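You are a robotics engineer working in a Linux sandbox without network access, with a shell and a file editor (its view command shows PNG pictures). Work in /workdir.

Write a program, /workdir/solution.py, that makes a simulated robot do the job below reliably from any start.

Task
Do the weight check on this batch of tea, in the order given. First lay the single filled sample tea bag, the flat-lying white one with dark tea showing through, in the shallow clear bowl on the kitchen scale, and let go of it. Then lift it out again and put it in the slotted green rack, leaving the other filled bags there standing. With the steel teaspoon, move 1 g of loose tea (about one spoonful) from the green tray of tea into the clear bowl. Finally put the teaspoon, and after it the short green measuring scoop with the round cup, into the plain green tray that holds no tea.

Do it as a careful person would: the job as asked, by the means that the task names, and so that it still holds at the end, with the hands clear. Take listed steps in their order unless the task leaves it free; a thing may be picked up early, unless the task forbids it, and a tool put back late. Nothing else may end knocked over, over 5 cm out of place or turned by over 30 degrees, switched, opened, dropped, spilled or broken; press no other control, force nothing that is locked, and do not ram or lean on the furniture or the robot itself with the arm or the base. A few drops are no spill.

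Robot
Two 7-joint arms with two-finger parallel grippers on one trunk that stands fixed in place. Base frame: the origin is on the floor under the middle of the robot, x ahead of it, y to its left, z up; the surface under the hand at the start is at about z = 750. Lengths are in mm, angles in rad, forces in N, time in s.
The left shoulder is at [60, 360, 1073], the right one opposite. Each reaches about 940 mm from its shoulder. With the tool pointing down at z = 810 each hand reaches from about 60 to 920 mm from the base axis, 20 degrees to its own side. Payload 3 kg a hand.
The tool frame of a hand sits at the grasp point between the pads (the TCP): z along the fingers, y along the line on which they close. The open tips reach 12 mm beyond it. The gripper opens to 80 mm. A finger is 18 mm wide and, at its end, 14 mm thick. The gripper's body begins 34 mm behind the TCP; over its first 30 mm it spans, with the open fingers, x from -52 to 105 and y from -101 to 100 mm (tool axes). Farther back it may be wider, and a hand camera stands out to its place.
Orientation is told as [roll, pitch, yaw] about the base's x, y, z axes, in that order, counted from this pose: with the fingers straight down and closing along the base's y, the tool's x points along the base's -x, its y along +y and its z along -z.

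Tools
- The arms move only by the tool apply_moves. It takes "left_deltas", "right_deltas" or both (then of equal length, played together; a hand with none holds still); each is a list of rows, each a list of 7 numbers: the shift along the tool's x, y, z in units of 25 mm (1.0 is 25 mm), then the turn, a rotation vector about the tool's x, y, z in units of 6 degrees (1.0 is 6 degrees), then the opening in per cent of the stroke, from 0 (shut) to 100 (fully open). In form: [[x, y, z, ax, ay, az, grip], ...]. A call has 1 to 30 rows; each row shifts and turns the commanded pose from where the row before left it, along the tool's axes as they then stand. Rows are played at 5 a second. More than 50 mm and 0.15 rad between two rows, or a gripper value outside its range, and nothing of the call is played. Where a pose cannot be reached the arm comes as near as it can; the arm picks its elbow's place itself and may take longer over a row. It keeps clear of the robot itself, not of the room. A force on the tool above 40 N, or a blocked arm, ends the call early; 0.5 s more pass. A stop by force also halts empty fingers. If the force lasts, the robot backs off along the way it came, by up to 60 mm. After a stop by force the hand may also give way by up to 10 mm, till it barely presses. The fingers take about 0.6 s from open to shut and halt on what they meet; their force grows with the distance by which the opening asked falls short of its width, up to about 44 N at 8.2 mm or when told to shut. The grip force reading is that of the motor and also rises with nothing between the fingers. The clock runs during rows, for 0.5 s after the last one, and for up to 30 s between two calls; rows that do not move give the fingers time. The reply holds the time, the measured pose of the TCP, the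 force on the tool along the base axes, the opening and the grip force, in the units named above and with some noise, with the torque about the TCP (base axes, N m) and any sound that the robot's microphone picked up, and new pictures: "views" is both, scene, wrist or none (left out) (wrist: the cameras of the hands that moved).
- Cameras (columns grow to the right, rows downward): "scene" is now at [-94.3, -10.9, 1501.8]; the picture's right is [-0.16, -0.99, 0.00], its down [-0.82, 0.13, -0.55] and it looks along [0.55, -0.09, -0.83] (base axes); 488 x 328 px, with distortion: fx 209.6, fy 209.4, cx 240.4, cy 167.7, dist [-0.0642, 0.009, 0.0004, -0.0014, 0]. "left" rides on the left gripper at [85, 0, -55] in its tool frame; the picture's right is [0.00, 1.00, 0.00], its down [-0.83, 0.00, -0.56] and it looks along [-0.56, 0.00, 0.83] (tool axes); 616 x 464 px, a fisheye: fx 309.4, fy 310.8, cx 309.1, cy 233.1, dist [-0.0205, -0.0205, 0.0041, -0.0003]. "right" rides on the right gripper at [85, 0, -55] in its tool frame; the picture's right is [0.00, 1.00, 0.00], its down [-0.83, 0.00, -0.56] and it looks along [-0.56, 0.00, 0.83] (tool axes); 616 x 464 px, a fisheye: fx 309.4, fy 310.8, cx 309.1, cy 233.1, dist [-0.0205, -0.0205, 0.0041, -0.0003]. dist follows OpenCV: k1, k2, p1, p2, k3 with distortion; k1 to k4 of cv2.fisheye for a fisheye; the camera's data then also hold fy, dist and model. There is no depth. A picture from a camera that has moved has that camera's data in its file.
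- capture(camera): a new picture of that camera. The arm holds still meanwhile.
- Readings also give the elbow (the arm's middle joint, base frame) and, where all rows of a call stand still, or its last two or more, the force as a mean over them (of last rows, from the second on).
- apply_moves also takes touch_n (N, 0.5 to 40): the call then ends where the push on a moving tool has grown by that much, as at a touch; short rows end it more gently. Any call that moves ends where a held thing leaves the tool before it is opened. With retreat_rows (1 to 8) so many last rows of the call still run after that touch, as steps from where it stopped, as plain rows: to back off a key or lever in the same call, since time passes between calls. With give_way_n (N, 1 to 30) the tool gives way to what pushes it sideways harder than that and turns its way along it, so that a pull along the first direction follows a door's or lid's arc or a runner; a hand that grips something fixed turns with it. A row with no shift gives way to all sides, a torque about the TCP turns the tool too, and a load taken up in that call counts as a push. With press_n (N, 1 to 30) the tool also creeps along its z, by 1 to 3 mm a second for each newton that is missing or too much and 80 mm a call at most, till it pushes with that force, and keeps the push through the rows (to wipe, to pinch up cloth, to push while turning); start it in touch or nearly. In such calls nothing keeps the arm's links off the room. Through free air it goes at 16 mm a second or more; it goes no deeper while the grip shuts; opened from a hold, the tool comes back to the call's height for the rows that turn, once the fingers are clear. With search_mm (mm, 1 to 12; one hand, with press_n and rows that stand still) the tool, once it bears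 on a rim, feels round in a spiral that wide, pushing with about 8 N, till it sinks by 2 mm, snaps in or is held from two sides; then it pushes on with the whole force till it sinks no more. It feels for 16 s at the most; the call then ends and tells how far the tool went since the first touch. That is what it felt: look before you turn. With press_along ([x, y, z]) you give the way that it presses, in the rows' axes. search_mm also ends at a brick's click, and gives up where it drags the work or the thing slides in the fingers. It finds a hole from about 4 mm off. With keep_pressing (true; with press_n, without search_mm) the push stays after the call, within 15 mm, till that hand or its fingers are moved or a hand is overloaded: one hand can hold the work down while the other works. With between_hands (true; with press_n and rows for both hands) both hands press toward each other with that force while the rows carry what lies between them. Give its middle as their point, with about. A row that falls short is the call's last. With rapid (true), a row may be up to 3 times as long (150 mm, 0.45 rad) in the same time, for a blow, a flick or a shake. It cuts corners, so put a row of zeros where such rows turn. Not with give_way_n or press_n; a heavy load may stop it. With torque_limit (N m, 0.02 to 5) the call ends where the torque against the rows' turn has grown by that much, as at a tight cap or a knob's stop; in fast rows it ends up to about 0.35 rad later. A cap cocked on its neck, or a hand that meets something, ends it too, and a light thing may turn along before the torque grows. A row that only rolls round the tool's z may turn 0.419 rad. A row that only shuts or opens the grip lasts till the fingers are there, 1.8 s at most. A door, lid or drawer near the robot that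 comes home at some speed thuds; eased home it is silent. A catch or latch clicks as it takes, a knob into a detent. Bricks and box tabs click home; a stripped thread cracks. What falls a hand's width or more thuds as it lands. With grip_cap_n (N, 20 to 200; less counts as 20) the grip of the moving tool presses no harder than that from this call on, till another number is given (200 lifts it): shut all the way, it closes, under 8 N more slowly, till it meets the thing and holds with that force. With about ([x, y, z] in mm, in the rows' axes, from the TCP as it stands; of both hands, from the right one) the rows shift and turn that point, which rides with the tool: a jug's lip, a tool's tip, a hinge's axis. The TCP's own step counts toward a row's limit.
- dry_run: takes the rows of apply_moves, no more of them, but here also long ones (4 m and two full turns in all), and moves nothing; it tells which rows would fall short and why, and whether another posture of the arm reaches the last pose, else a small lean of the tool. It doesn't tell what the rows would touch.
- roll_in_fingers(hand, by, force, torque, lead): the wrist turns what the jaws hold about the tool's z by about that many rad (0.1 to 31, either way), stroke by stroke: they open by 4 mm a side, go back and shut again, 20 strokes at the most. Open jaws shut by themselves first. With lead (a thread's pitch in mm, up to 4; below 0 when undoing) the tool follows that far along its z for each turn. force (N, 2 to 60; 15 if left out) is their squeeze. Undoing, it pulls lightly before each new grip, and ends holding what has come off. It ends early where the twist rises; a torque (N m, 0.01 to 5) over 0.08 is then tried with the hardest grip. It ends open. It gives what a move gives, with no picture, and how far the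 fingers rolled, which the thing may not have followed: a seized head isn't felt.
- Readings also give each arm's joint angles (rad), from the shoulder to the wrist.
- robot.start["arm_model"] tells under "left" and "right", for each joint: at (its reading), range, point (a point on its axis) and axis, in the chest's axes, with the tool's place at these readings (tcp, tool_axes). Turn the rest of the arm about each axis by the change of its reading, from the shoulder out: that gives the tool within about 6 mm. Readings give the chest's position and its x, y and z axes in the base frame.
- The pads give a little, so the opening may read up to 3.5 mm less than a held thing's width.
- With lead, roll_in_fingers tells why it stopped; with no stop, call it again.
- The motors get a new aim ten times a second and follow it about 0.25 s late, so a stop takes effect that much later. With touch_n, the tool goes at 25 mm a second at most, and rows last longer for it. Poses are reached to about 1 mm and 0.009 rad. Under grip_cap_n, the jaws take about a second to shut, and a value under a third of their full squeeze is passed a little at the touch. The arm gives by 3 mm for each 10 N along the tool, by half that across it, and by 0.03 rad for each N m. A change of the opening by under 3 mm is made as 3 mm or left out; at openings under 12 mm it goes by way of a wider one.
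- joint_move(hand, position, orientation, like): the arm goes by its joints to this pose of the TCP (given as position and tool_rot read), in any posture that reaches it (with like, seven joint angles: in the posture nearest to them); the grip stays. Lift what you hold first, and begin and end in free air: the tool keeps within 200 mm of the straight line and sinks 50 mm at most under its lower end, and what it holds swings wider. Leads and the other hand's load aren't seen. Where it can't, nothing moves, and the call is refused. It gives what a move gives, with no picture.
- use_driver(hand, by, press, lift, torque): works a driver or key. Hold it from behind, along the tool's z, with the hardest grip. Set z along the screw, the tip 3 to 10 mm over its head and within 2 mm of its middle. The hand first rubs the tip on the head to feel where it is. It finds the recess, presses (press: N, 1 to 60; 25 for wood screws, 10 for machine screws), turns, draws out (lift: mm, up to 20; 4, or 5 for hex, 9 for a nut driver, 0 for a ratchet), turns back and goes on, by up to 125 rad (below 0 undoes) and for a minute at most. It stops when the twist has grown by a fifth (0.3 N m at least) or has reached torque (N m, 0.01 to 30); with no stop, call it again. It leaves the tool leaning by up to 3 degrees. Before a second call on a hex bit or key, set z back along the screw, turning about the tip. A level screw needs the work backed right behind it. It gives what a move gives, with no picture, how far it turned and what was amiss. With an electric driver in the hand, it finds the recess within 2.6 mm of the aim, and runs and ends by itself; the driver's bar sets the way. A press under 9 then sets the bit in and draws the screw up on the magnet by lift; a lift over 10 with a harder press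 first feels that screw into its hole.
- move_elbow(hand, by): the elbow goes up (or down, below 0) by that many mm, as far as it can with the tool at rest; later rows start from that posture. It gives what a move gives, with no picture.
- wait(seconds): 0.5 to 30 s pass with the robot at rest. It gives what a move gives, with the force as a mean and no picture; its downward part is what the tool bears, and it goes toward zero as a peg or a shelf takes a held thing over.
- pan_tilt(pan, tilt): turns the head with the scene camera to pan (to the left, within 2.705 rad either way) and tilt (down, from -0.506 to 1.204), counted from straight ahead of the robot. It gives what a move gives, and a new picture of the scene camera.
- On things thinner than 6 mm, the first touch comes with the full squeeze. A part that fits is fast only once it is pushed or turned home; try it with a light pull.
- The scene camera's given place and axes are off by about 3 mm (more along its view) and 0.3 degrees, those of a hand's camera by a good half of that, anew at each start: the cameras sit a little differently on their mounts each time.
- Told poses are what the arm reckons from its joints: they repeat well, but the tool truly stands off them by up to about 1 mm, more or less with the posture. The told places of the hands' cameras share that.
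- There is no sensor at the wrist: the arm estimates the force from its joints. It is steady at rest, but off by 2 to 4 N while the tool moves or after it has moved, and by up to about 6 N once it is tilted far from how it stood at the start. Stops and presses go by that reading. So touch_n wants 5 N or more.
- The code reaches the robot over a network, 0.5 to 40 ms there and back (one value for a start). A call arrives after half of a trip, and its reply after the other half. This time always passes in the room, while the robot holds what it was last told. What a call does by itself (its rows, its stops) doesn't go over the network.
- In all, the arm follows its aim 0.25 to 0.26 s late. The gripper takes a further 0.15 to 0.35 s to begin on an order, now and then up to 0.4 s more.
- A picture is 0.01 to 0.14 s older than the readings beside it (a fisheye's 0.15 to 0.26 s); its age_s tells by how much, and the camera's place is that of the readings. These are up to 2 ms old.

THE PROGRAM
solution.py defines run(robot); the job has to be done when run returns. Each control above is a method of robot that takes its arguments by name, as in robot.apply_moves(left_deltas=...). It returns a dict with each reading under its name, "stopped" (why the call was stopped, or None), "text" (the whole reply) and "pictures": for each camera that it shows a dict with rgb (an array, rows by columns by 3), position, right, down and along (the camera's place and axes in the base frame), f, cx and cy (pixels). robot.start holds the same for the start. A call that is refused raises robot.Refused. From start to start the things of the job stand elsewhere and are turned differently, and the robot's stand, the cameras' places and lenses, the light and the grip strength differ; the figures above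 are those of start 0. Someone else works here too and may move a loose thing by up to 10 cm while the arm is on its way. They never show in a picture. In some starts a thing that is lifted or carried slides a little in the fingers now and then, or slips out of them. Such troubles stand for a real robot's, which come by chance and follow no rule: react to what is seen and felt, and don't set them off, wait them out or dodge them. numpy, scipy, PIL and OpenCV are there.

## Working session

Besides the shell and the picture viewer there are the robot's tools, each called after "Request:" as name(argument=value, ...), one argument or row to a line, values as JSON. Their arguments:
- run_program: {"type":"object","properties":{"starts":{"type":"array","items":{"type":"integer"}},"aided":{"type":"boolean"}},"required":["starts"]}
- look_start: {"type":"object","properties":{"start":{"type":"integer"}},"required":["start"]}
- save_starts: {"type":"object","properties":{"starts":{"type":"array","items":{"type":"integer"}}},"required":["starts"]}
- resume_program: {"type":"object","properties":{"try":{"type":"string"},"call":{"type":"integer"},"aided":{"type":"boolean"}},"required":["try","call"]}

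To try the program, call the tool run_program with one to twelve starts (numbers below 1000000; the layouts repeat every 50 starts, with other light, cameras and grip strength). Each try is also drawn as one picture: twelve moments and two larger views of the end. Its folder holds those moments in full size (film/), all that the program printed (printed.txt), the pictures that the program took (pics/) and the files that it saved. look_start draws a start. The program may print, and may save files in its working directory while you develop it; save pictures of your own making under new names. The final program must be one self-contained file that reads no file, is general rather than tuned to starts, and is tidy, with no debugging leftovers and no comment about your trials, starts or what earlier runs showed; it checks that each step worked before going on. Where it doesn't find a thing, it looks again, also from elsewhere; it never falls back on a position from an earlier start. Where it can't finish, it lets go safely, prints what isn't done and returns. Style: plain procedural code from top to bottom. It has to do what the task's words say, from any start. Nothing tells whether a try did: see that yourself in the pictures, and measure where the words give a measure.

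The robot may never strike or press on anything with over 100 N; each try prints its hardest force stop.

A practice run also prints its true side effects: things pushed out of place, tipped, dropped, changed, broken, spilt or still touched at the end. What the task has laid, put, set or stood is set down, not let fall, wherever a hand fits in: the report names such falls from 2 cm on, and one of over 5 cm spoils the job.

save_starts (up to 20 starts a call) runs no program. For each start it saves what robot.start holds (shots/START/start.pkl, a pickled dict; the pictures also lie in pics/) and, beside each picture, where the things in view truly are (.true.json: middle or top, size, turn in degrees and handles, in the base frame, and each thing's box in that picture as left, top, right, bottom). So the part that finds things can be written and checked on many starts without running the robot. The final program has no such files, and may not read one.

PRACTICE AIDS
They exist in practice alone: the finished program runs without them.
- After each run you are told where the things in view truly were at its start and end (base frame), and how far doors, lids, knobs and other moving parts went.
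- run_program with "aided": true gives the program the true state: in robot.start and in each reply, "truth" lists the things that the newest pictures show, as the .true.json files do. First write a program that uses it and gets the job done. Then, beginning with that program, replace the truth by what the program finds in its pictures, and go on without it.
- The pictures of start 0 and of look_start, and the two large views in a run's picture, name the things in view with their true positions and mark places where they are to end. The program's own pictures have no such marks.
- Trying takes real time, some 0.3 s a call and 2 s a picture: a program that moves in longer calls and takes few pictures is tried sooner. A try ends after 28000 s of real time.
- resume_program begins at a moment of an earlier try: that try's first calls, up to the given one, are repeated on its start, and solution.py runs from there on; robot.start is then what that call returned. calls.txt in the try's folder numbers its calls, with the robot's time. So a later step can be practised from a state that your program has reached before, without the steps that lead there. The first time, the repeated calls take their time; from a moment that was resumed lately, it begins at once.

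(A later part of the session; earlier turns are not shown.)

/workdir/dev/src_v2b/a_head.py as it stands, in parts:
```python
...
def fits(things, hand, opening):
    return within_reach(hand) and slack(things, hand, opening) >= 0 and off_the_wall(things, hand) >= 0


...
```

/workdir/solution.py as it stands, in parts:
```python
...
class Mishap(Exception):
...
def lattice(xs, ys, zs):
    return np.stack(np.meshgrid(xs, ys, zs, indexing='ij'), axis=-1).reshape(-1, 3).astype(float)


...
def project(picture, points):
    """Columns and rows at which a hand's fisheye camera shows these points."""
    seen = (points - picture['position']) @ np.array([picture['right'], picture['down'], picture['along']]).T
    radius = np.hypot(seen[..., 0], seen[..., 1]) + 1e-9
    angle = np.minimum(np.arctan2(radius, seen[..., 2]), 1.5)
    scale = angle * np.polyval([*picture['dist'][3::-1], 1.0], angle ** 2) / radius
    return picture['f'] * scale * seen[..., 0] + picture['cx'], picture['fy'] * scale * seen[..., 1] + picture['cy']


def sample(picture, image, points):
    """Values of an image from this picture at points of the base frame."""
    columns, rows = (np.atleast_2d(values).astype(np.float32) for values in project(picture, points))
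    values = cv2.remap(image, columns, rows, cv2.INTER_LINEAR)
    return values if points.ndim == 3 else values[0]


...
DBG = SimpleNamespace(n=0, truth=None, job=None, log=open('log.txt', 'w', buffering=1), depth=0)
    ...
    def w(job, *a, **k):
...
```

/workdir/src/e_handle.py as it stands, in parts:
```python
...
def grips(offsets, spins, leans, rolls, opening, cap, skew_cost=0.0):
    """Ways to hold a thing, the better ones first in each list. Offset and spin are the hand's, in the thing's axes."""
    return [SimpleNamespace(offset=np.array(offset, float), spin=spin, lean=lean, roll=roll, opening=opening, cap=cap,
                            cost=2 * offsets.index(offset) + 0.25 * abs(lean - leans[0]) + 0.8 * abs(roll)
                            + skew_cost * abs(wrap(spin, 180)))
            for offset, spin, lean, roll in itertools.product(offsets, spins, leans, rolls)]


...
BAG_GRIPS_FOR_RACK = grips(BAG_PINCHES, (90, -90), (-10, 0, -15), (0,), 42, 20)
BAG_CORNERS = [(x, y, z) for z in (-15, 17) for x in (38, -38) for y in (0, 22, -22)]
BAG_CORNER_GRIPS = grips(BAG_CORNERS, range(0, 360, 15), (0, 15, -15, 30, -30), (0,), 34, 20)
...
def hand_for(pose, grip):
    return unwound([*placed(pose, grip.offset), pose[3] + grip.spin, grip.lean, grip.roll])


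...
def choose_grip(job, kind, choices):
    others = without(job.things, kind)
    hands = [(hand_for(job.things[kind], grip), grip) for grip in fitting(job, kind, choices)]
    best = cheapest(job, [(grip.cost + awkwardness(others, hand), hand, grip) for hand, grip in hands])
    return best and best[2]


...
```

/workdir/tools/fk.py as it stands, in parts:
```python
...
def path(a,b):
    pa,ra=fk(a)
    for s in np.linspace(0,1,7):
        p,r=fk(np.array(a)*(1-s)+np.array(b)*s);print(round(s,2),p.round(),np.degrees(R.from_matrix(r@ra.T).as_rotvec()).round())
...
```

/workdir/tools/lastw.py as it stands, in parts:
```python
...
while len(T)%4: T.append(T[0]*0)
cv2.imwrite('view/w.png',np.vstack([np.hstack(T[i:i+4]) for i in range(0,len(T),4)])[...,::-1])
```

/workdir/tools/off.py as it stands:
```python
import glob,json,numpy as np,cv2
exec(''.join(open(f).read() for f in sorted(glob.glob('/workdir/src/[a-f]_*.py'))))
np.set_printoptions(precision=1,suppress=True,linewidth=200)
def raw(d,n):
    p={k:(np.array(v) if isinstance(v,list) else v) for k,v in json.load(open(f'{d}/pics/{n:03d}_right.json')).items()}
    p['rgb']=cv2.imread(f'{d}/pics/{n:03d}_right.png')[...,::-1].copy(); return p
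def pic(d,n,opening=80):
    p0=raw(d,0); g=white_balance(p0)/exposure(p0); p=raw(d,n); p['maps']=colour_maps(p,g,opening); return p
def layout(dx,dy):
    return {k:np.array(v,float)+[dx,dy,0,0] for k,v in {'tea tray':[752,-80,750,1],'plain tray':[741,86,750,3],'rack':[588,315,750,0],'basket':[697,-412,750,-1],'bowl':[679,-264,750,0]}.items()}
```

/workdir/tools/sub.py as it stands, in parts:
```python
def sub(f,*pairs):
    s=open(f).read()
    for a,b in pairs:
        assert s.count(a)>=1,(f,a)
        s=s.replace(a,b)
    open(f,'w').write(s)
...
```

```bash
cd /workdir; grep -vE "survey|calibrate|unwind|spot (bowl|pic bowl)|pic bowl|pic rack" runs/090_start506/log.txt | cut -c1-190 | sed 's/  */ /g' | head -75
```

```text
 243.8 persist take_stock -> True 
 251.0 spot pic bag [ 571.6 -267. 782. 81. ] 130 -> ([ 577.5 -281.1 782. 80.6] 0.03) p9 err [ 1.5 -4.1 170.6] tilt None
 251.0 choose_grip bag .. -> grip([38. 0. 17.] spin 60 lean 0 roll 0) 
 258.9 spot pic bag [ 577.5 -281.1 782. 80.6] 120 -> ([ 599.6 -292.5 782. 79.3] -0.18) p10 err [ 23.6 -15.5 169.3] tilt None
 265.6 spot pic bag [ 577.5 -281.1 782. 80.6] 130 -> ([ 580.9 -283.3 782. 77.6] 0.03) p11 err [ 4.9 -6.3 167.6] tilt None
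 265.6 choose_grip bag .. -> grip([38. 22. 17.] spin 45 lean 0 roll 0) 
 272.3 spot pic bag [ 580.9 -283.3 782. 77.6] 120 -> ([ 591.8 -291.6 782. 80.3] -0.06) p12 err [ 15.8 -14.6 170.3] tilt None
 272.3 approach bag .. -> grip([38. 22. 17.] spin 45 lean 0 roll 0) hand [ 567.1 -241.3 854.3 122.3 0.1 -0.1] open 33.6 f 0 elbow [ 232. -357. 1350.]
 280.2 pick_up bag .. !! Mishap('the bag is not in the fingers')
 283.8 recover -> None hand [ 567.7 -241.4 838.4 122.5 -0.2 -0.2] open 34.0 f 0 elbow [ 244. -359. 1343.]
 291.0 spot pic bag [ 580.7 -283.2 782. 77.5] 130 -> ([ 581. -283.4 782. 77.9] 0.03) p14 err [ 5. -6.4 167.9] tilt None
 291.0 choose_grip bag .. -> grip([38. 22. 17.] spin 45 lean 0 roll 0) 
 297.9 spot pic bag [ 581. -283.4 782. 77.9] 120 -> ([ 593.4 -287.3 782. 75.8] -0.04) p15 err [ 17.4 -10.3 165.8] tilt None
 303.4 spot pic bag [ 581. -283.4 782. 77.9] 130 -> ([ 581.4 -283.6 782. 77.4] 0.02) p16 err [ 5.4 -6.6 167.4] tilt None
 303.4 choose_grip bag .. -> grip([38. 22. 17.] spin 45 lean 0 roll 0) 
 310.1 spot pic bag [ 581.4 -283.6 782. 77.4] 120 -> ([ 592.7 -286.8 782. 78.5] -0.04) p17 err [ 16.7 -9.8 168.5] tilt None
 310.1 approach bag .. -> grip([38. 22. 17.] spin 45 lean 0 roll 0) hand [ 568.2 -241.3 854.2 122.2 0.1 -0.3] open 34.3 f 0 elbow [ 232. -350. 1351.]
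 318.4 pick_up bag .. !! Mishap('the bag is not in the fingers')
 321.9 recover -> None hand [ 573.3 -243.7 839.5 122.8 -0.3 0.3] open 34.0 f 0 elbow [ 245. -353. 1342.]
 329.3 spot pic bag [ 587. -285.1 782. 77.8] 130 -> ([ 581.8 -283.5 782. 77.5] 0.03) p19 err [ 5.8 -6.5 167.5] tilt None
 329.3 choose_grip bag .. -> grip([38. 22. 17.] spin 45 lean 0 roll 0) 
 336.2 spot pic bag [ 581.8 -283.5 782. 77.5] 120 -> ([ 592.2 -286.4 782. 77.4] -0.04) p20 err [ 16.2 -9.4 167.4] tilt None
 336.2 approach bag .. -> grip([38. 22. 17.] spin 45 lean 0 roll 0) hand [ 568.6 -241.5 854.3 122.4 0. 0. ] open 34.3 f 0 elbow [ 232. -349. 1351.]
 344.2 pick_up bag .. !! Mishap('the bag is not in the fingers')
 347.8 recover -> None hand [ 573.9 -243.2 838.8 122.9 0. 0. ] open 34.0 f 0 elbow [ 245. -351. 1342.]
 355.0 spot pic bag [ 587.5 -285.3 782. 77.9] 130 -> ([ 582.2 -283.7 782. 77.8] 0.03) p22 err [ 6.2 -6.7 167.8] tilt None
 355.0 choose_grip bag .. -> grip([38. 22. 17.] spin 45 lean 0 roll 0) 
 361.7 spot pic bag [ 582.2 -283.7 782. 77.8] 120 -> ([ 593.6 -287.4 782. 76.1] -0.04) p23 err [ 17.6 -10.4 166.1] tilt None
 367.2 spot pic bag [ 582.2 -283.7 782. 77.8] 130 -> ([ 581. -283.9 782. 78. ] 0.02) p24 err [ 5. -6.9 168. ] tilt None
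 367.2 choose_grip bag .. -> grip([38. 22. 17.] spin 45 lean 0 roll 0) 
 373.9 spot pic bag [ 581. -283.9 782. 78. ] 120 -> ([ 593.1 -287.5 782. 76. ] -0.04) p25 err [ 17.1 -10.5 166. ] tilt None
 373.9 approach bag .. -> grip([38. 22. 17.] spin 45 lean 0 roll 0) hand [ 567.4 -242.5 853.8 122.9 0. 0. ] open 34.3 f 0 elbow [ 230. -343. 1352.]
 381.9 pick_up bag .. !! Mishap('the bag is not in the fingers')
 385.5 recover -> None hand [ 567.8 -242.2 839.9 122.9 0. -0.1] open 34.0 f 0 elbow [ 239. -343. 1345.]
 392.9 spot pic bag [ 580.6 -284.4 782. 77.9] 130 -> ([ 581.2 -283.9 782. 77.6] 0.02) p27 err [ 5.2 -6.9 167.6] tilt None
 392.9 choose_grip bag .. -> grip([38. 22. 17.] spin 45 lean 0 roll 0) 
 400.0 spot pic bag [ 581.2 -283.9 782. 77.6] 120 -> ([ 592.2 -286.6 782. 77.8] -0.04) p28 err [ 16.2 -9.6 167.8] tilt None
 400.0 approach bag .. -> grip([38. 22. 17.] spin 45 lean 0 roll 0) hand [ 568.2 -242.3 853.9 122.9 0.2 0. ] open 34.3 f 0 elbow [ 230. -340. 1351.]
 408.0 pick_up bag .. !! Mishap('the bag is not in the fingers')
 411.6 recover -> None hand [ 573.6 -244.3 838.4 122.5 -0.3 0.3] open 34.0 f 0 elbow [ 243. -338. 1343.]
 418.8 spot pic bag [ 586.2 -286. 782. 77.5] 130 -> ([ 582.2 -284. 782. 77.4] 0.02) p30 err [ 6.2 -7. 167.4] tilt None
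 418.8 choose_grip bag .. -> grip([38. 22. 17.] spin 45 lean 0 roll 0) 
 425.6 spot pic bag [ 582.2 -284. 782. 77.4] 120 -> ([ 592.5 -291. 782. 80.9] -0.05) p31 err [ 16.5 -14. 170.9] tilt None
 431.1 spot pic bag [ 582.2 -284. 782. 77.4] 130 -> ([ 581.5 -283.4 782. 77.6] 0.03) p32 err [ 5.5 -6.4 167.6] tilt None
 431.1 choose_grip bag .. -> grip([38. 22. 17.] spin 45 lean 0 roll 0) 
 437.8 spot pic bag [ 581.5 -283.4 782. 77.6] 120 -> ([ 592.1 -286.9 782. 77.6] -0.04) p33 err [ 16.1 -9.9 167.6] tilt None
 437.8 approach bag .. -> grip([38. 22. 17.] spin 45 lean 0 roll 0) hand [ 568.7 -241.6 854.2 122.2 0.3 0. ] open 33.8 f 0 elbow [ 228. -335. 1352.]
 447.4 pick_up bag .. -> None hand [ 573.3 -243.7 858.5 122.6 -0.2 -0.1] open 0.9 f 0 elbow [ 229. -338. 1352.]
 459.1 set_down [ 527.5 -133. 800. 0. 0. 0. ] -> None hand [ 527.8 -133.9 844.2 -0.1 -0.4 0.3] open 32.0 f 0 elbow [ 220. -289. 1349.]
 459.1 recover -> None hand [ 527.8 -133.9 844.2 -0.1 -0.4 0.3] open 32.0 f 0 elbow [ 220. -289. 1349.]
 464.9 spot pic bag [ 485.7 -121.6 750. -45.1] 130 -> ([ 436.5 1.7 750. -198.5] -0.14) p35 err [-139.5 278.7 -108.5] tilt None
 491.0 spot pic bag [ 573.1 -263.2 782. 81.1] 130 -> ([ 579.7 -279.8 782. 82.8] 0.03) p41 err [ 3.7 -2.8 172.8] tilt None
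 491.0 choose_grip bag .. -> grip([ 38. 22. -15.] spin 270 lean -15 roll 0) 
 496.6 spot pic bag [ 579.7 -279.8 782. 82.8] 120 -> ([ 554.5 -276.7 782. 88.9] 0.07) p42 err [-21.5 0.3 178.9] tilt None
 499.8 spot pic bag [ 554.5 -276.7 782. 88.9] 130 -> ([ 575. -281.1 782. 80.8] 0.03) p43 err [ -1. -4.1 170.8] tilt None
 499.8 choose_grip bag .. -> grip([ 38. 22. -15.] spin 270 lean -15 roll 0) 
 505.5 spot pic bag [ 575. -281.1 782. 80.8] 120 -> ([ 679.4 -294.7 785. 91.8] -0.11) p44 err [ 103.4 -17.7 -178.2] tilt None
 505.5 approach bag .. -> grip([ 38. 22. -15.] spin 270 lean -15 roll 0) hand [ 559.4 -239.8 822.5 -9.2 -14.8 0.1] open 33.8 f 0 elbow [ 235. -303. 1343.]
 515.8 pick_up bag .. -> None hand [ 559.6 -240.1 826.7 -9.2 -15.2 -0.1] open 1.8 f 22 elbow [ 231. -301. 1345.]
 525.3 set_down [ 527.5 -133. 800. 0. 0. 0. ] -> None hand [ 527.3 -132.6 844.7 -0.2 0. 0.3] open 32.0 f 0 elbow [ 216. -281. 1349.]
 525.3 recover -> None hand [ 527.3 -132.6 844.7 -0.2 0. 0.3] open 32.0 f 0 elbow [ 216. -281. 1349.]
 530.8 spot pic bag [ 552.9 -171.7 750. 89.8] 130 -> ([ 549.6 -187.4 750. 94.3] 0.46) p46 err [ 0.6 0.6 -175.7] tilt None
 530.8 choose_grip bag .. -> grip([10. 0. 17.] spin 90 lean 10 roll 0) 
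 530.8 choose_grip bag .. -> grip([10. 0. 17.] spin 90 lean 10 roll 0) 
 541.4 spot pic bag [ 549.6 -187.4 750. 94.3] 120 -> ([ 551.5 -187.6 750. 95.2] 0.35) p47 err [ 2.5 0.4 -174.8] tilt None
 541.4 approach bag .. -> grip([10. 0. 17.] spin 90 lean 10 roll 0) hand [ 549. -177.4 821.3 184.8 9.9 0.3] open 42.1 f 0 elbow [ 252. -340. 1336.]
 551.6 pick_up bag .. -> None hand [ 549.9 -177.6 825.8 185.1 10.1 0. ] open 1.8 f 19 elbow [ 249. -343. 1338.]
 551.6 choose_drop bowl [(0, 0)] .. (10) (0) -> [ 687.1 -319.1 806. 60. 10. 0. ] 
 566.5 set_down [ 687.1 -319.1 806. 60. 10. 0. ] -> None hand [ 686.9 -319.4 851. 59.6 9.9 0. ] open 31.5 f 0 elbow [ 301. -341. 1293.]
 569.6 spot pic bag [ 678.3 -314.2 785. -29.8] 130 -> ([ 638. -326.4 785. 24.1] -0.32) p49 err [-85. -22.4 114.1] tilt None
 579.7 spot pic bag [ 678.3 -314.2 785. -29.8] 130 -> ([ 634.2 -426.7 782. -94.2] -0.30) p50 err [ 113.2 -383.7 -4.2] tilt None
 604.5 spot pic bag [521.2 -46.4 750. -93.9] 130 -> ([521.7 -46.3 750. -93.4] 0.46) p56 err [ 0.7 -3.3 -3.4] tilt None
 606.0 recover -> None hand [565.2 -46.5 874.8 0.1 14.8 0.1] open 79.6 f 0 elbow [ 262. -259. 1309.]
 612.2 spot pic bag [521.7 -46.3 750. -93.4] 130 -> ([521.7 -46.6 750. -93.5] 0.47) p58 err [ 0.7 -3.6 -3.5] tilt None
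 612.2 choose_grip bag .. -> grip([10. 0. 17.] spin 105 lean 0 roll 0) 
```

```bash
cd /workdir; python3 - <<'E'
import sys; sys.path.insert(0,'tools')
from sub import sub
sub('src/e_handle.py',("for z in (-15, 17) for x","for z in (-15, -6, 17) for x"))
E
cat > /tmp/a.py <<'E'
exec(open('/workdir/tools/off.py').read())
import time
cheapest=lambda job,o: min(o,key=lambda x:x[0]) if o else None
for pose in ([581,-283.4,782,77.9],[577.5,-281,782,80.6],[576.5,-277.9,750,84]):
    th=layout(0,-50); th['bag']=np.array(pose); t=time.time()
    g=choose_grip(SimpleNamespace(things=th),'bag',BAG_CORNER_GRIPS); print(g.offset,g.spin,g.lean,hand_for(th['bag'],g),round(time.time()-t,1))
E
python3 /tmp/a.py; tools/build.sh; awk 'length>120' solution.py; cp solution.py dev/solution_clean_v5.py; grep -c "truth\|pickle\|open(\|DBG" solution.py
```

```text
[38. 22. 17.] 45 0 [ 567.5 -241.6  799.   122.9    0.     0. ] 1.6
[ 38.  22. -15.] 270 -15 [ 562.  -239.9  767.    -9.4  -15.     0. ] 1.6
[38. 22. 17.] 270 -15 [ 558.6 -237.8  767.    -6.   -15.     0. ] 1.4
1327 solution.py
0
```

```bash
cd /workdir; cat > /tmp/a.py <<'E'
exec(open('/workdir/tools/off.py').read())
th=layout(0,-50)
for pose in ([581,-283.4,782,77.9],[582,-284,782,77.5]):
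  for z in (-15,-6,0,4,8):
    G=grips([(x,y,z) for x in (38,-38) for y in (0,22,-22,28,-28)],range(0,360,15),(0,15,-15,30,-30),(0,),34,20)
    f=[g for g in G if fits(th,hand_for(np.array(pose),g),34)]
    print(z,len(f),sorted({tuple(g.offset[:2].tolist()) for g in f}))
E
python3 /tmp/a.py
```

```text
-15 6 [(-38.0, 28.0), (38.0, 28.0)]
-6 14 [(-38.0, 28.0), (38.0, 22.0), (38.0, 28.0)]
0 32 [(-38.0, 28.0), (38.0, 22.0), (38.0, 28.0)]
4 36 [(-38.0, 28.0), (38.0, 22.0), (38.0, 28.0)]
8 55 [(-38.0, 22.0), (-38.0, 28.0), (38.0, 22.0), (38.0, 28.0)]
-15 6 [(-38.0, 28.0), (38.0, 28.0)]
-6 14 [(-38.0, 28.0), (38.0, 22.0), (38.0, 28.0)]
0 30 [(-38.0, 28.0), (38.0, 22.0), (38.0, 28.0)]
4 32 [(-38.0, 28.0), (38.0, 22.0), (38.0, 28.0)]
8 51 [(-38.0, 22.0), (-38.0, 28.0), (38.0, 22.0), (38.0, 28.0)]
```

```bash
cd /workdir; python3 - <<'E'
import sys; sys.path.insert(0,'tools')
from sub import sub
sub('src/e_handle.py',("for z in (-15, -6, 17) for x in (38, -38) for y in (0, 22, -22)]","for z in (-15, -6, 17) for x in (38, -38) for y in (0, 22, -22, 28, -28)]"))
E
cat > /tmp/a.py <<'E'
exec(open('/workdir/tools/off.py').read())
import time
cheapest=lambda job,o: min(o,key=lambda x:x[0]) if o else None
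for pose in ([581,-283.4,782,77.9],[582,-284,782,77.5],[577.5,-281,782,80.6],[576.5,-277.9,750,84]):
    th=layout(0,-50); th['bag']=np.array(pose); t=time.time()
    g=choose_grip(SimpleNamespace(things=th),'bag',BAG_CORNER_GRIPS); print(g.offset,g.spin,g.lean,hand_for(th['bag'],g),round(time.time()-t,1))
E
python3 /tmp/a.py; tools/build.sh; awk 'length>120' solution.py; cp solution.py dev/solution_clean_v5.py; diff dev/solution_clean_v4.py solution.py
```

```text
[ 38.  28. -15.] 90 30 [ 561.6 -240.4  767.   167.9   30.     0. ] 2.7
[ 38.  28. -15.] 90 30 [ 562.9 -240.8  767.   167.5   30.     0. ] 2.7
[ 38.  22. -15.] 270 -15 [ 562.  -239.9  767.    -9.4  -15.     0. ] 2.8
[38. 22. 17.] 270 -15 [ 558.6 -237.8  767.    -6.   -15.     0. ] 2.6
1327 solution.py
495c495
<                   'bag': 0.62, 'bag in bowl': 0.45, 'spoon': 0.54, 'spoon in tray': 0.47, 'scoop': 0.75,
---
>                   'bag': 0.56, 'bag in bowl': 0.45, 'spoon': 0.54, 'spoon in tray': 0.47, 'scoop': 0.75,
596,598c596,598
<     still = likeness(picture, kind, before)
<     elsewhere = score > still + 0.1 and np.linalg.norm(pose[:2] - before[:2]) > 12
<     if (elsewhere or still < LEAST_IN_PASSING[kind]) and job.doubts.count(kind) < 2:
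---
>     close = np.linalg.norm(pose[:2] - before[:2]) < (20 if kind == 'rack' else 12)
>     still = score if close else likeness(picture, kind, before)
>     if still < max(score - 0.1, LEAST_IN_PASSING[kind]) and job.doubts.count(kind) < 2:
634c634
< BAG_CORNERS = [(x, y, z) for z in (-15, 17) for x in (38, -38) for y in (0, 22, -22)]
---
> BAG_CORNERS = [(x, y, z) for z in (-15, -6, 17) for x in (38, -38) for y in (0, 22, -22, 28, -28)]
893,894c893,894
<     def can_be_taken(yaw):
<         pose = np.array([*job.things['bowl'][:2], ground(job.things, job.things['bowl'][:3]), yaw])
---
>     def can_be_taken(place, yaw):
>         pose = np.array([*place[:2], ground(job.things, place), yaw])
897c897,898
<     good = {yaw for yaw in range(0, 360, 15) if can_be_taken(yaw)}
---
>     places = job.things['bowl'][:3] + lattice([-4, 4], [-4, 4], [0])
>     good = {yaw for yaw in range(0, 360, 15) if all(can_be_taken(place, yaw) for place in places)}
```

Request:
run_program(
  starts=[602,609,613,617,621,625,630,636,643,648],
)

```text
start 602: the program ran to its end; ended at 514 s after 313 calls; force stops 0; side effects: none; picture: runs/091_start602/film.png
truly, at the start (base frame, mm): sample tea bag middle [590.0, 67.0, 757.0], turned -90.0 degrees; weighing bowl middle [729.0, -314.0, 801.0], turned -90.0 degrees; slotted rack middle [801.0, 265.0, 781.0], turned -90.0 degrees; teaspoon middle [551.0, -95.0, 757.0], turned 163.0 degrees; tea tray middle [802.0, -130.0, 780.0], turned -89.0 degrees; bright green tray middle [791.0, 36.0, 780.0], turned -87.0 degrees; measuring scoop middle [526.0, -337.0, 763.0], turned 128.0 degrees; filled tea bag middle [703.0, 173.0, 825.0], turned -89.0 degrees; filled tea bag middle [723.0, 173.0, 825.0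], turned -90.0 degrees; filled tea bag middle [740.0, 173.0, 824.0], turned -89.0 degrees; tare button middle [639.0, -301.0, 772.0], slid to -0.0 (shut 0.0, open 2.0); filled tea bag middle [710.0, 249.0, 825.0], turned -89.0 degrees; power button middle [645.0, -281.0, 772.0], slid to -0.0 (shut 0.0, open 2.0); filled tea bag middle [757.0, 172.0, 826.0], turned -90.0 degrees; filled tea bag middle [727.0, 248.0, 826.0], turned -91.0 degrees; kitchen scale middle [706.0, -308.0, 766.0], turned -105.0 degrees
truly, at the end (base frame, mm): sample tea bag middle [639.0, 201.0, 781.0]; weighing bowl middle [729.0, -314.0, 801.0], turned -90.0 degrees; slotted rack middle [801.0, 265.0, 781.0], turned -90.0 degrees; teaspoon middle [780.0, 9.0, 761.0], turned 3.0 degrees; tea tray middle [802.0, -130.0, 780.0], turned -89.0 degrees; bright green tray middle [791.0, 36.0, 780.0], turned -87.0 degrees; measuring scoop middle [708.0, 22.0, 767.0], turned -123.0 degrees; tare button middle [639.0, -301.0, 772.0], slid to -0.0 (shut 0.0, open 2.0); power button middle [645.0, -281.0, 772.0], slid to -0.0 (shut 0.0, open 2.0); kitchen scale middle [706.0, -308.0, 766.0], turned -105.0 degrees; empty tea bag middle [677.0, -457.0, 758.0]; empty tea bag middle [687.0, -466.0, 757.0]; pink basket middle [747.0, -463.0, 786.0], turned -91.0 degrees; empty tea bag middle [766.0, -466.0, 797.0]; bag bundle middle [795.0, -464.0, 798.0], turned -91.0 degrees
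truly, parts that move: tare button slides from 0 (shut) to 2 (open) mm: -0 at the start, -0 to -0 on the way, -0 at the end; power button slides from 0 (shut) to 2 (open) mm: -0 at the start, -0 to -0 on the way, -0 at the end
tea in the bowl: about 1.01 g
done

start 609: the program ran to its end; ended at 379 s after 240 calls; force stops 0; side effects: none; picture: runs/091_start609/film.png
truly, at the start (base frame, mm): sample tea bag middle [540.0, 67.0, 757.0], turned -90.0 degrees; weighing bowl middle [679.0, -314.0, 801.0], turned -90.0 degrees; slotted rack middle [751.0, 265.0, 781.0], turned -90.0 degrees; teaspoon middle [465.0, -55.0, 757.0], turned -98.0 degrees; tea tray middle [752.0, -130.0, 780.0], turned -89.0 degrees; bright green tray middle [741.0, 36.0, 780.0], turned -87.0 degrees; measuring scoop middle [482.0, -243.0, 763.0], turned -68.0 degrees; filled tea bag middle [673.0, 173.0, 825.0], turned -90.0 degrees; filled tea bag middle [690.0, 173.0, 824.0], turned -89.0 degrees; filled tea bag middle [653.0, 173.0, 825.0], turned -89.0 degrees; filled tea bag middle [707.0, 172.0, 826.0], turned -90.0 degrees; filled tea bag middle [728.0, 173.0, 825.0], turned -91.0 degrees; filled tea bag middle [745.0, 173.0, 825.0], turned -90.0 degrees; filled tea bag middle [677.0, 248.0, 826.0], turned -91.0 degrees; filled tea bag middle [660.0, 249.0, 825.0], turned -89.0 degrees; filled tea bag middle [698.0, 249.0, 824.0], turned -89.0 degrees
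truly, at the end (base frame, mm): sample tea bag middle [589.0, 217.0, 782.0]; weighing bowl middle [680.0, -315.0, 801.0], turned -90.0 degrees; slotted rack middle [751.0, 265.0, 781.0], turned -90.0 degrees; teaspoon middle [767.0, 13.0, 761.0], turned 3.0 degrees; tea tray middle [752.0, -130.0, 780.0], turned -89.0 degrees; bright green tray middle [741.0, 36.0, 780.0], turned -87.0 degrees; measuring scoop middle [657.0, 25.0, 767.0], turned -123.0 degrees; tare button middle [589.0, -301.0, 772.0], slid to -0.0 (shut 0.0, open 2.0); power button middle [595.0, -281.0, 772.0], slid to -0.0 (shut 0.0, open 2.0); kitchen scale middle [656.0, -308.0, 766.0], turned -105.0 degrees; empty tea bag middle [626.0, -452.0, 756.0]; empty tea bag middle [627.0, -457.0, 758.0]; empty tea bag middle [637.0, -466.0, 757.0]; pink basket middle [697.0, -463.0, 786.0], turned -91.0 degrees; empty tea bag middle [716.0, -466.0, 797.0]; bag bundle middle [745.0, -464.0, 798.0], turned -91.0 degrees
truly, parts that move: tare button slides from 0 (shut) to 2 (open) mm: -0 at the start, -0 to -0 on the way, -0 at the end; power button slides from 0 (shut) to 2 (open) mm: -0 at the start, -0 to -0 on the way, -0 at the end
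put_bag_in_rack: stopped in row 6 (right hand): the held thing left the tool; the commanded pose is now the measured one
tea in the bowl: about 1.01 g
done

start 613: the program ran to its end; ended at 629 s after 373 calls; force stops 0; side effects: none; picture: runs/091_start613/film.png
truly, at the start (base frame, mm): sample tea bag middle [590.0, 67.0, 757.0], turned -90.0 degrees; weighing bowl middle [729.0, -314.0, 801.0], turned -90.0 degrees; slotted rack middle [801.0, 265.0, 781.0], turned -90.0 degrees; teaspoon middle [522.0, -157.0, 757.0], turned -83.0 degrees; tea tray middle [802.0, -130.0, 780.0], turned -88.0 degrees; bright green tray middle [791.0, 36.0, 780.0], turned -87.0 degrees; measuring scoop middle [537.0, -387.0, 763.0], turned 89.0 degrees; filled tea bag middle [703.0, 173.0, 825.0], turned -89.0 degrees; tare button middle [639.0, -301.0, 772.0], slid to -0.0 (shut 0.0, open 2.0); power button middle [645.0, -281.0, 772.0], slid to -0.0 (shut 0.0, open 2.0); filled tea bag middle [723.0, 174.0, 825.0], turned -90.0 degrees; filled tea bag middle [710.0, 250.0, 825.0], turned -89.0 degrees; filled tea bag middle [740.0, 173.0, 824.0], turned -89.0 degrees; filled tea bag middle [727.0, 249.0, 826.0], turned -91.0 degrees; filled tea bag middle [757.0, 172.0, 826.0], turned -90.0 degrees; empty tea bag middle [676.0, -452.0, 756.0]
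truly, at the end (base frame, mm): sample tea bag middle [638.0, 204.0, 782.0]; weighing bowl middle [729.0, -314.0, 801.0], turned -90.0 degrees; slotted rack middle [801.0, 265.0, 781.0], turned -90.0 degrees; teaspoon middle [780.0, 10.0, 761.0], turned 5.0 degrees; tea tray middle [802.0, -130.0, 780.0], turned -88.0 degrees; bright green tray middle [791.0, 36.0, 780.0], turned -87.0 degrees; measuring scoop middle [716.0, 31.0, 767.0], turned -15.0 degrees; tare button middle [639.0, -301.0, 772.0], slid to -0.0 (shut 0.0, open 2.0); power button middle [645.0, -281.0, 772.0], slid to -0.0 (shut 0.0, open 2.0); kitchen scale middle [706.0, -308.0, 766.0], turned -105.0 degrees; empty tea bag middle [677.0, -456.0, 758.0]; empty tea bag middle [687.0, -466.0, 757.0]; pink basket middle [747.0, -462.0, 786.0], turned -91.0 degrees; empty tea bag middle [766.0, -465.0, 797.0]; bag bundle middle [795.0, -464.0, 798.0], turned -91.0 degrees
truly, parts that move: tare button slides from 0 (shut) to 2 (open) mm: -0 at the start, -0 to -0 on the way, -0 at the end; power button slides from 0 (shut) to 2 (open) mm: -0 at the start, -0 to -0 on the way, -0 at the end
tea in the bowl: about 0.92 g
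done

start 617: the program ran to its end; ended at 725 s after 457 calls; force stops 0; side effects: none; picture: runs/091_start617/film.png
truly, at the start (base frame, mm): sample tea bag middle [540.0, 117.0, 757.0], turned -90.0 degrees; weighing bowl middle [679.0, -264.0, 801.0], turned -90.0 degrees; slotted rack middle [751.0, 315.0, 781.0], turned -90.0 degrees; teaspoon middle [505.0, -158.0, 757.0], turned 85.0 degrees; tea tray middle [752.0, -80.0, 780.0], turned -89.0 degrees; bright green tray middle [741.0, 86.0, 780.0], turned -87.0 degrees; measuring scoop middle [478.0, -450.0, 763.0], turned -51.0 degrees; filled tea bag middle [653.0, 223.0, 825.0], turned -89.0 degrees; filled tea bag middle [673.0, 223.0, 825.0], turned -90.0 degrees; filled tea bag middle [690.0, 223.0, 824.0], turned -89.0 degrees; filled tea bag middle [707.0, 222.0, 826.0], turned -90.0 degrees; empty tea bag middle [716.0, -416.0, 797.0]; filled tea bag middle [660.0, 299.0, 825.0], turned -89.0 degrees; filled tea bag middle [728.0, 223.0, 825.0], turned -91.0 degrees; filled tea bag middle [677.0, 298.0, 826.0], turned -91.0 degrees; bag bundle middle [745.0, -414.0, 798.0], turned -91.0 degrees
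truly, at the end (base frame, mm): sample tea bag middle [582.0, 252.0, 784.0]; weighing bowl middle [669.0, -263.0, 801.0], turned -91.0 degrees; slotted rack middle [751.0, 315.0, 781.0], turned -90.0 degrees; teaspoon middle [761.0, 58.0, 761.0], turned 2.0 degrees; tea tray middle [752.0, -80.0, 780.0], turned -89.0 degrees; bright green tray middle [741.0, 86.0, 780.0], turned -87.0 degrees; measuring scoop middle [678.0, 87.0, 767.0], turned 20.0 degrees; tare button middle [589.0, -251.0, 772.0], slid to -0.0 (shut 0.0, open 2.0); power button middle [595.0, -231.0, 772.0], slid to -0.0 (shut 0.0, open 2.0); kitchen scale middle [656.0, -258.0, 766.0], turned -105.0 degrees; empty tea bag middle [626.0, -402.0, 756.0]; empty tea bag middle [627.0, -407.0, 758.0]; empty tea bag middle [637.0, -416.0, 757.0]; pink basket middle [697.0, -413.0, 786.0], turned -91.0 degrees; empty tea bag middle [716.0, -416.0, 797.0]; bag bundle middle [745.0, -414.0, 798.0], turned -91.0 degrees
truly, parts that move: tare button slides from 0 (shut) to 2 (open) mm: -0 at the start, -0 to -0 on the way, -0 at the end; power button slides from 0 (shut) to 2 (open) mm: -0 at the start, -0 to -0 on the way, -0 at the end
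lay_bag_in_bowl: the bag has not stayed where it was put in the bowl
put_bag_in_rack: the bag has not stayed where it was put in the rack
tea in the bowl: about 1.01 g
done

start 621: the program ran to its end; ended at 502 s after 306 calls; force stops 0; side effects: none; picture: runs/091_start621/film.png
truly, at the start (base frame, mm): sample tea bag middle [590.0, 117.0, 757.0], turned -90.0 degrees; weighing bowl middle [729.0, -264.0, 801.0], turned -90.0 degrees; slotted rack middle [801.0, 315.0, 781.0], turned -90.0 degrees; teaspoon middle [548.0, -79.0, 757.0], turned -121.0 degrees; tea tray middle [802.0, -80.0, 780.0], turned -89.0 degrees; bright green tray middle [791.0, 86.0, 780.0], turned -87.0 degrees; measuring scoop middle [549.0, -200.0, 763.0], turned -1.0 degrees; filled tea bag middle [703.0, 223.0, 825.0], turned -89.0 degrees; filled tea bag middle [723.0, 223.0, 825.0], turned -90.0 degrees; filled tea bag middle [740.0, 223.0, 824.0], turned -89.0 degrees; filled tea bag middle [757.0, 222.0, 826.0], turned -90.0 degrees; filled tea bag middle [710.0, 299.0, 825.0], turned -89.0 degrees; filled tea bag middle [778.0, 223.0, 825.0], turned -91.0 degrees; filled tea bag middle [727.0, 298.0, 826.0], turned -91.0 degrees; filled tea bag middle [748.0, 299.0, 824.0], turned -89.0 degrees; filled tea bag middle [795.0, 223.0, 825.0], turned -90.0 degrees
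truly, at the end (base frame, mm): sample tea bag middle [636.0, 251.0, 781.0]; weighing bowl middle [729.0, -264.0, 801.0], turned -90.0 degrees; slotted rack middle [801.0, 315.0, 781.0], turned -90.0 degrees; teaspoon middle [750.0, 56.0, 761.0], turned 3.0 degrees; tea tray middle [802.0, -80.0, 780.0], turned -89.0 degrees; bright green tray middle [791.0, 86.0, 780.0], turned -87.0 degrees; measuring scoop middle [725.0, 91.0, 767.0], turned 39.0 degrees; tare button middle [639.0, -251.0, 772.0], slid to -0.0 (shut 0.0, open 2.0); power button middle [645.0, -231.0, 772.0], slid to -0.0 (shut 0.0, open 2.0); empty tea bag middle [676.0, -402.0, 756.0]; empty tea bag middle [677.0, -407.0, 758.0]; kitchen scale middle [706.0, -258.0, 766.0], turned -105.0 degrees; empty tea bag middle [687.0, -416.0, 757.0]; pink basket middle [747.0, -413.0, 786.0], turned -91.0 degrees; empty tea bag middle [766.0, -416.0, 797.0]; bag bundle middle [795.0, -414.0, 798.0], turned -91.0 degrees
truly, parts that move: tare button slides from 0 (shut) to 2 (open) mm: -0 at the start, -0 to -0 on the way, -0 at the end; power button slides from 0 (shut) to 2 (open) mm: -0 at the start, -0 to -0 on the way, -0 at the end
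tea in the bowl: about 0.92 g
done

start 625: the program ran to its end; ended at 469 s after 289 calls; force stops 0; side effects: none; picture: runs/091_start625/film.png
truly, at the start (base frame, mm): sample tea bag middle [540.0, 117.0, 757.0], turned -90.0 degrees; weighing bowl middle [679.0, -264.0, 801.0], turned -90.0 degrees; slotted rack middle [751.0, 315.0, 781.0], turned -90.0 degrees; teaspoon middle [490.0, -44.0, 757.0], turned 119.0 degrees; tea tray middle [752.0, -80.0, 780.0], turned -89.0 degrees; bright green tray middle [741.0, 86.0, 780.0], turned -87.0 degrees; measuring scoop middle [481.0, -337.0, 763.0], turned 166.0 degrees; tare button middle [589.0, -251.0, 772.0], slid to -0.0 (shut 0.0, open 2.0); power button middle [595.0, -231.0, 772.0], slid to -0.0 (shut 0.0, open 2.0); empty tea bag middle [626.0, -402.0, 756.0]; empty tea bag middle [627.0, -407.0, 758.0]; kitchen scale middle [656.0, -258.0, 766.0], turned -105.0 degrees; empty tea bag middle [626.0, -413.0, 755.0]; empty tea bag middle [716.0, -416.0, 797.0]; empty tea bag middle [637.0, -416.0, 757.0]; pink basket middle [697.0, -413.0, 786.0], turned -91.0 degrees
truly, at the end (base frame, mm): sample tea bag middle [589.0, 254.0, 781.0]; weighing bowl middle [679.0, -264.0, 801.0], turned -90.0 degrees; slotted rack middle [751.0, 315.0, 781.0], turned -90.0 degrees; teaspoon middle [751.0, 61.0, 761.0], turned 3.0 degrees; tea tray middle [752.0, -80.0, 780.0], turned -89.0 degrees; bright green tray middle [741.0, 86.0, 780.0], turned -87.0 degrees; measuring scoop middle [666.0, 91.0, 767.0], turned 39.0 degrees; tare button middle [589.0, -251.0, 772.0], slid to -0.0 (shut 0.0, open 2.0); power button middle [595.0, -231.0, 772.0], slid to -0.0 (shut 0.0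, open 2.0); empty tea bag middle [617.0, -408.0, 754.0]; kitchen scale middle [656.0, -258.0, 766.0], turned -105.0 degrees; empty tea bag middle [626.0, -402.0, 756.0]; empty tea bag middle [627.0, -407.0, 758.0]; empty tea bag middle [637.0, -416.0, 757.0]; pink basket middle [697.0, -413.0, 786.0], turned -91.0 degrees; empty tea bag middle [716.0, -416.0, 797.0]
truly, parts that move: tare button slides from 0 (shut) to 2 (open) mm: -0 at the start, -0 to -0 on the way, -0 at the end; power button slides from 0 (shut) to 2 (open) mm: -0 at the start, -0 to -0 on the way, -0 at the end
tea in the bowl: about 1.18 g
done

start 630: the program ran to its end; ended at 355 s after 236 calls; force stops 0; side effects: none; picture: runs/091_start630/film.png
truly, at the start (base frame, mm): sample tea bag middle [490.0, 117.0, 757.0], turned -90.0 degrees; weighing bowl middle [629.0, -264.0, 801.0], turned -90.0 degrees; slotted rack middle [701.0, 315.0, 781.0], turned -90.0 degrees; teaspoon middle [436.0, -58.0, 757.0], turned 131.0 degrees; tea tray middle [702.0, -80.0, 780.0], turned -88.0 degrees; bright green tray middle [691.0, 86.0, 780.0], turned -87.0 degrees; measuring scoop middle [438.0, -246.0, 763.0], turned -137.0 degrees; empty tea bag middle [666.0, -415.0, 797.0]; tare button middle [539.0, -251.0, 772.0], slid to -0.0 (shut 0.0, open 2.0); power button middle [545.0, -231.0, 772.0], slid to -0.0 (shut 0.0, open 2.0); filled tea bag middle [640.0, 223.0, 824.0], turned -89.0 degrees; filled tea bag middle [657.0, 222.0, 826.0], turned -90.0 degrees; empty tea bag middle [577.0, -406.0, 758.0]; filled tea bag middle [623.0, 224.0, 825.0], turned -90.0 degrees; empty tea bag middle [576.0, -402.0, 756.0]; pink basket middle [647.0, -412.0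, 786.0], turned -91.0 degrees
truly, at the end (base frame, mm): sample tea bag middle [533.0, 277.0, 783.0]; weighing bowl middle [629.0, -264.0, 801.0], turned -90.0 degrees; slotted rack middle [701.0, 315.0, 781.0], turned -90.0 degrees; teaspoon middle [720.0, 59.0, 761.0], turned 3.0 degrees; tea tray middle [702.0, -80.0, 780.0], turned -89.0 degrees; bright green tray middle [691.0, 86.0, 780.0], turned -87.0 degrees; measuring scoop middle [620.0, 71.0, 767.0], turned -69.0 degrees; tare button middle [539.0, -251.0, 772.0], slid to -0.0 (shut 0.0, open 2.0); power button middle [545.0, -231.0, 772.0], slid to -0.0 (shut 0.0, open 2.0); kitchen scale middle [606.0, -258.0, 766.0], turned -105.0 degrees; empty tea bag middle [576.0, -402.0, 756.0]; empty tea bag middle [577.0, -406.0, 758.0]; empty tea bag middle [587.0, -416.0, 757.0]; empty tea bag middle [666.0, -415.0, 797.0]; pink basket middle [647.0, -412.0, 786.0], turned -91.0 degrees; bag bundle middle [695.0, -414.0, 798.0], turned -91.0 degrees
truly, parts that move: tare button slides from 0 (shut) to 2 (open) mm: -0 at the start, -0 to -0 on the way, -0 at the end; power button slides from 0 (shut) to 2 (open) mm: -0 at the start, -0 to -0 on the way, -0 at the end
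tea in the bowl: about 1.01 g
done

start 636: the program ran to its end; ended at 517 s after 324 calls; force stops 0; side effects: none; picture: runs/091_start636/film.png
truly, at the start (base frame, mm): sample tea bag middle [490.0, 17.0, 757.0], turned -90.0 degrees; weighing bowl middle [629.0, -364.0, 801.0], turned -90.0 degrees; slotted rack middle [701.0, 215.0, 781.0], turned -90.0 degrees; teaspoon middle [481.0, -178.0, 757.0], turned 97.0 degrees; tea tray middle [702.0, -180.0, 780.0], turned -88.0 degrees; bright green tray middle [691.0, -14.0, 780.0], turned -87.0 degrees; measuring scoop middle [435.0, -332.0, 763.0], turned 165.0 degrees; filled tea bag middle [603.0, 123.0, 825.0], turned -89.0 degrees; tare button middle [539.0, -351.0, 772.0], slid to -0.0 (shut 0.0, open 2.0); power button middle [545.0, -331.0, 772.0], slid to -0.0 (shut 0.0, open 2.0); filled tea bag middle [623.0, 124.0, 825.0], turned -90.0 degrees; filled tea bag middle [640.0, 123.0, 824.0], turned -89.0 degrees; filled tea bag middle [610.0, 200.0, 825.0], turned -89.0 degrees; filled tea bag middle [657.0, 122.0, 826.0], turned -90.0 degrees; kitchen scale middle [606.0, -358.0, 766.0], turned -105.0 degrees; filled tea bag middle [627.0, 199.0, 826.0], turned -91.0 degrees
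truly, at the end (base frame, mm): sample tea bag middle [548.0, 162.0, 782.0]; weighing bowl middle [629.0, -364.0, 801.0], turned -90.0 degrees; slotted rack middle [701.0, 215.0, 781.0], turned -90.0 degrees; teaspoon middle [722.0, -37.0, 761.0], turned 2.0 degrees; tea tray middle [702.0, -180.0, 780.0], turned -88.0 degrees; bright green tray middle [691.0, -14.0, 780.0], turned -87.0 degrees; measuring scoop middle [609.0, -28.0, 767.0], turned -123.0 degrees; power button middle [545.0, -331.0, 772.0], slid to -0.0 (shut 0.0, open 2.0); tare button middle [539.0, -351.0, 772.0], slid to -0.0 (shut 0.0, open 2.0); kitchen scale middle [606.0, -358.0, 766.0], turned -105.0 degrees; empty tea bag middle [577.0, -506.0, 758.0]; empty tea bag middle [587.0, -516.0, 757.0]; empty tea bag middle [666.0, -515.0, 797.0]; pink basket middle [647.0, -512.0, 786.0], turned -91.0 degrees; bag bundle middle [695.0, -514.0, 798.0], turned -91.0 degrees; filled tea bag middle [617.0, 274.0, 826.0], turned -89.0 degrees
truly, parts that move: tare button slides from 0 (shut) to 2 (open) mm: -0 at the start, -0 to -0 on the way, -0 at the end; power button slides from 0 (shut) to 2 (open) mm: -0 at the start, -0 to -0 on the way, -0 at the end
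dose_tea: the spoon is not in the fingers
tea in the bowl: about 0.92 g
done

start 643: the program ran to its end; ended at 381 s after 249 calls; force stops 0; side effects: none; picture: runs/091_start643/film.png
truly, at the start (base frame, mm): sample tea bag middle [540.0, 67.0, 757.0], turned -90.0 degrees; weighing bowl middle [679.0, -314.0, 801.0], turned -90.0 degrees; slotted rack middle [751.0, 265.0, 781.0], turned -90.0 degrees; teaspoon middle [509.0, -66.0, 757.0], turned 99.0 degrees; tea tray middle [752.0, -130.0, 780.0], turned -89.0 degrees; bright green tray middle [741.0, 36.0, 780.0], turned -87.0 degrees; measuring scoop middle [508.0, -256.0, 763.0], turned -100.0 degrees; filled tea bag middle [653.0, 173.0, 825.0], turned -89.0 degrees; filled tea bag middle [673.0, 173.0, 825.0], turned -90.0 degrees; power button middle [595.0, -281.0, 772.0], slid to -0.0 (shut 0.0, open 2.0); filled tea bag middle [690.0, 173.0, 824.0], turned -89.0 degrees; tare button middle [589.0, -301.0, 772.0], slid to -0.0 (shut 0.0, open 2.0); filled tea bag middle [660.0, 249.0, 825.0], turned -89.0 degrees; filled tea bag middle [707.0, 172.0, 826.0], turned -90.0 degrees; filled tea bag middle [677.0, 248.0, 826.0], turned -91.0 degrees; filled tea bag middle [698.0, 249.0, 824.0], turned -89.0 degrees
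truly, at the end (base frame, mm): sample tea bag middle [591.0, 215.0, 781.0]; weighing bowl middle [680.0, -313.0, 801.0], turned -91.0 degrees; slotted rack middle [751.0, 265.0, 781.0], turned -90.0 degrees; teaspoon middle [769.0, 11.0, 761.0], turned 3.0 degrees; tea tray middle [752.0, -130.0, 780.0], turned -89.0 degrees; bright green tray middle [740.0, 36.0, 780.0], turned -87.0 degrees; measuring scoop middle [667.0, 22.0, 767.0], turned -69.0 degrees; tare button middle [589.0, -301.0, 772.0], slid to -0.0 (shut 0.0, open 2.0); power button middle [595.0, -281.0, 772.0], slid to -0.0 (shut 0.0, open 2.0); kitchen scale middle [656.0, -308.0, 766.0], turned -105.0 degrees; empty tea bag middle [626.0, -452.0, 756.0]; empty tea bag middle [627.0, -457.0, 758.0]; empty tea bag middle [637.0, -466.0, 757.0]; pink basket middle [697.0, -463.0, 786.0], turned -91.0 degrees; empty tea bag middle [716.0, -466.0, 797.0]; bag bundle middle [745.0, -464.0, 798.0], turned -91.0 degrees
truly, parts that move: power button slides from 0 (shut) to 2 (open) mm: -0 at the start, -0 to -0 on the way, -0 at the end; tare button slides from 0 (shut) to 2 (open) mm: -0 at the start, -0 to -0 on the way, -0 at the end
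tea in the bowl: about 1.01 g
done

start 648: the program ran to its end; ended at 439 s after 278 calls; force stops 0; side effects: none; picture: runs/091_start648/film.png
truly, at the start (base frame, mm): sample tea bag middle [590.0, 117.0, 757.0], turned -90.0 degrees; weighing bowl middle [729.0, -264.0, 801.0], turned -90.0 degrees; slotted rack middle [801.0, 315.0, 781.0], turned -90.0 degrees; teaspoon middle [529.0, -18.0, 757.0], turned -92.0 degrees; tea tray middle [802.0, -80.0, 780.0], turned -89.0 degrees; bright green tray middle [791.0, 86.0, 780.0], turned -87.0 degrees; measuring scoop middle [539.0, -217.0, 763.0], turned 34.0 degrees; filled tea bag middle [703.0, 223.0, 825.0], turned -89.0 degrees; filled tea bag middle [710.0, 299.0, 825.0], turned -89.0 degrees; filled tea bag middle [723.0, 223.0, 825.0], turned -90.0 degrees; filled tea bag middle [727.0, 298.0, 826.0], turned -91.0 degrees; filled tea bag middle [740.0, 223.0, 824.0], turned -89.0 degrees; tare button middle [639.0, -251.0, 772.0], slid to -0.0 (shut 0.0, open 2.0); power button middle [645.0, -231.0, 772.0], slid to -0.0 (shut 0.0, open 2.0); filled tea bag middle [748.0, 299.0, 824.0], turned -89.0 degrees; filled tea bag middle [757.0, 222.0, 826.0], turned -90.0 degrees
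truly, at the end (base frame, mm): sample tea bag middle [638.0, 245.0, 782.0]; weighing bowl middle [729.0, -264.0, 801.0], turned -90.0 degrees; slotted rack middle [801.0, 315.0, 781.0], turned -90.0 degrees; teaspoon middle [749.0, 58.0, 761.0], turned 3.0 degrees; tea tray middle [802.0, -80.0, 780.0], turned -89.0 degrees; bright green tray middle [791.0, 86.0, 780.0], turned -87.0 degrees; measuring scoop middle [724.0, 92.0, 767.0], turned 38.0 degrees; tare button middle [639.0, -251.0, 772.0], slid to -0.0 (shut 0.0, open 2.0); power button middle [645.0, -231.0, 772.0], slid to -0.0 (shut 0.0, open 2.0); empty tea bag middle [676.0, -402.0, 756.0]; empty tea bag middle [677.0, -407.0, 758.0]; kitchen scale middle [706.0, -258.0, 766.0], turned -105.0 degrees; empty tea bag middle [687.0, -416.0, 757.0]; pink basket middle [747.0, -413.0, 786.0], turned -91.0 degrees; empty tea bag middle [766.0, -416.0, 797.0]; bag bundle middle [795.0, -414.0, 798.0], turned -91.0 degrees
truly, parts that move: tare button slides from 0 (shut) to 2 (open) mm: -0 at the start, -0 to -0 on the way, -0 at the end; power button slides from 0 (shut) to 2 (open) mm: -0 at the start, -0 to -0 on the way, -0 at the end
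tea in the bowl: about 1.01 g
done
```

```bash
cd /workdir; cmp solution.py dev/solution_clean_v5.py && cmp solution.py runs/091_start602/solution.py && echo same; cat > /tmp/a.py <<'E'
exec(open('/workdir/tools/off.py').read())
B={602:(729,-314),609:(680,-315),613:(729,-314),617:(669,-263),621:(729,-264),625:(679,-264),630:(629,-264),636:(629,-364),643:(680,-313),648:(729,-264)}
T=[];F=[]
for s,b in B.items():
    d=f'runs/091_start{s}'
    ns=sorted(int(f[-13:-10]) for f in glob.glob(d+'/pics/???_right.json'.replace('json','png')))
    best=None
    for n in ns[::-1]:
        p=raw(d,n)
        if p['position'][0]>b[0]-10 and 120<np.linalg.norm(p['position'][:2]-b)<230 and 930<p['position'][2]<1010 and p['right'][1]<-0.5:
            best=n;break
    st=np.arange(-84,84,.5); pts=lattice(st,st,[0]).reshape(len(st),len(st),3); r=np.hypot(pts[...,0],pts[...,1]); pts[...,2]=np.interp(r,[45,60,70,79],[37,44,55,70])
    im=sample(p,p['rgb'],pts+[*b,750])[...,::-1].copy()
    g=[l for l in open(d+'/printed.txt') if 'tea in' in l][0].split()[-2]
    cv2.putText(im,f'{s} #{best} {g} g',(5,18),0,.6,(0,0,255),2); T.append(im)
    f=cv2.imread(d+'/film.png')[600:,694:1226]; cv2.putText(f,str(s),(5,25),0,.8,(0,255,255),2); F.append(f)
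cv2.imwrite('view/w.png',np.vstack([np.hstack(T[:5]),np.hstack(T[5:])]))
S=[]
for s in B:
    f=sorted(glob.glob(f'runs/091_start{s}/film/*.png'))[-1]; im=cv2.imread(f); h,w=im.shape[:2]
    im=cv2.resize(im[int(.2*h):int(.72*h),int(.18*w):int(.82*w)],(480,262),interpolation=cv2.INTER_CUBIC); cv2.putText(im,str(s),(5,22),0,.7,(0,255,255),2); S.append(im)
S+=[np.zeros_like(S[0])]*2
cv2.imwrite('view/e.png',np.vstack([np.hstack(S[i:i+3]) for i in range(0,12,3)]))
E
python3 /tmp/a.py
```

```text
same
```

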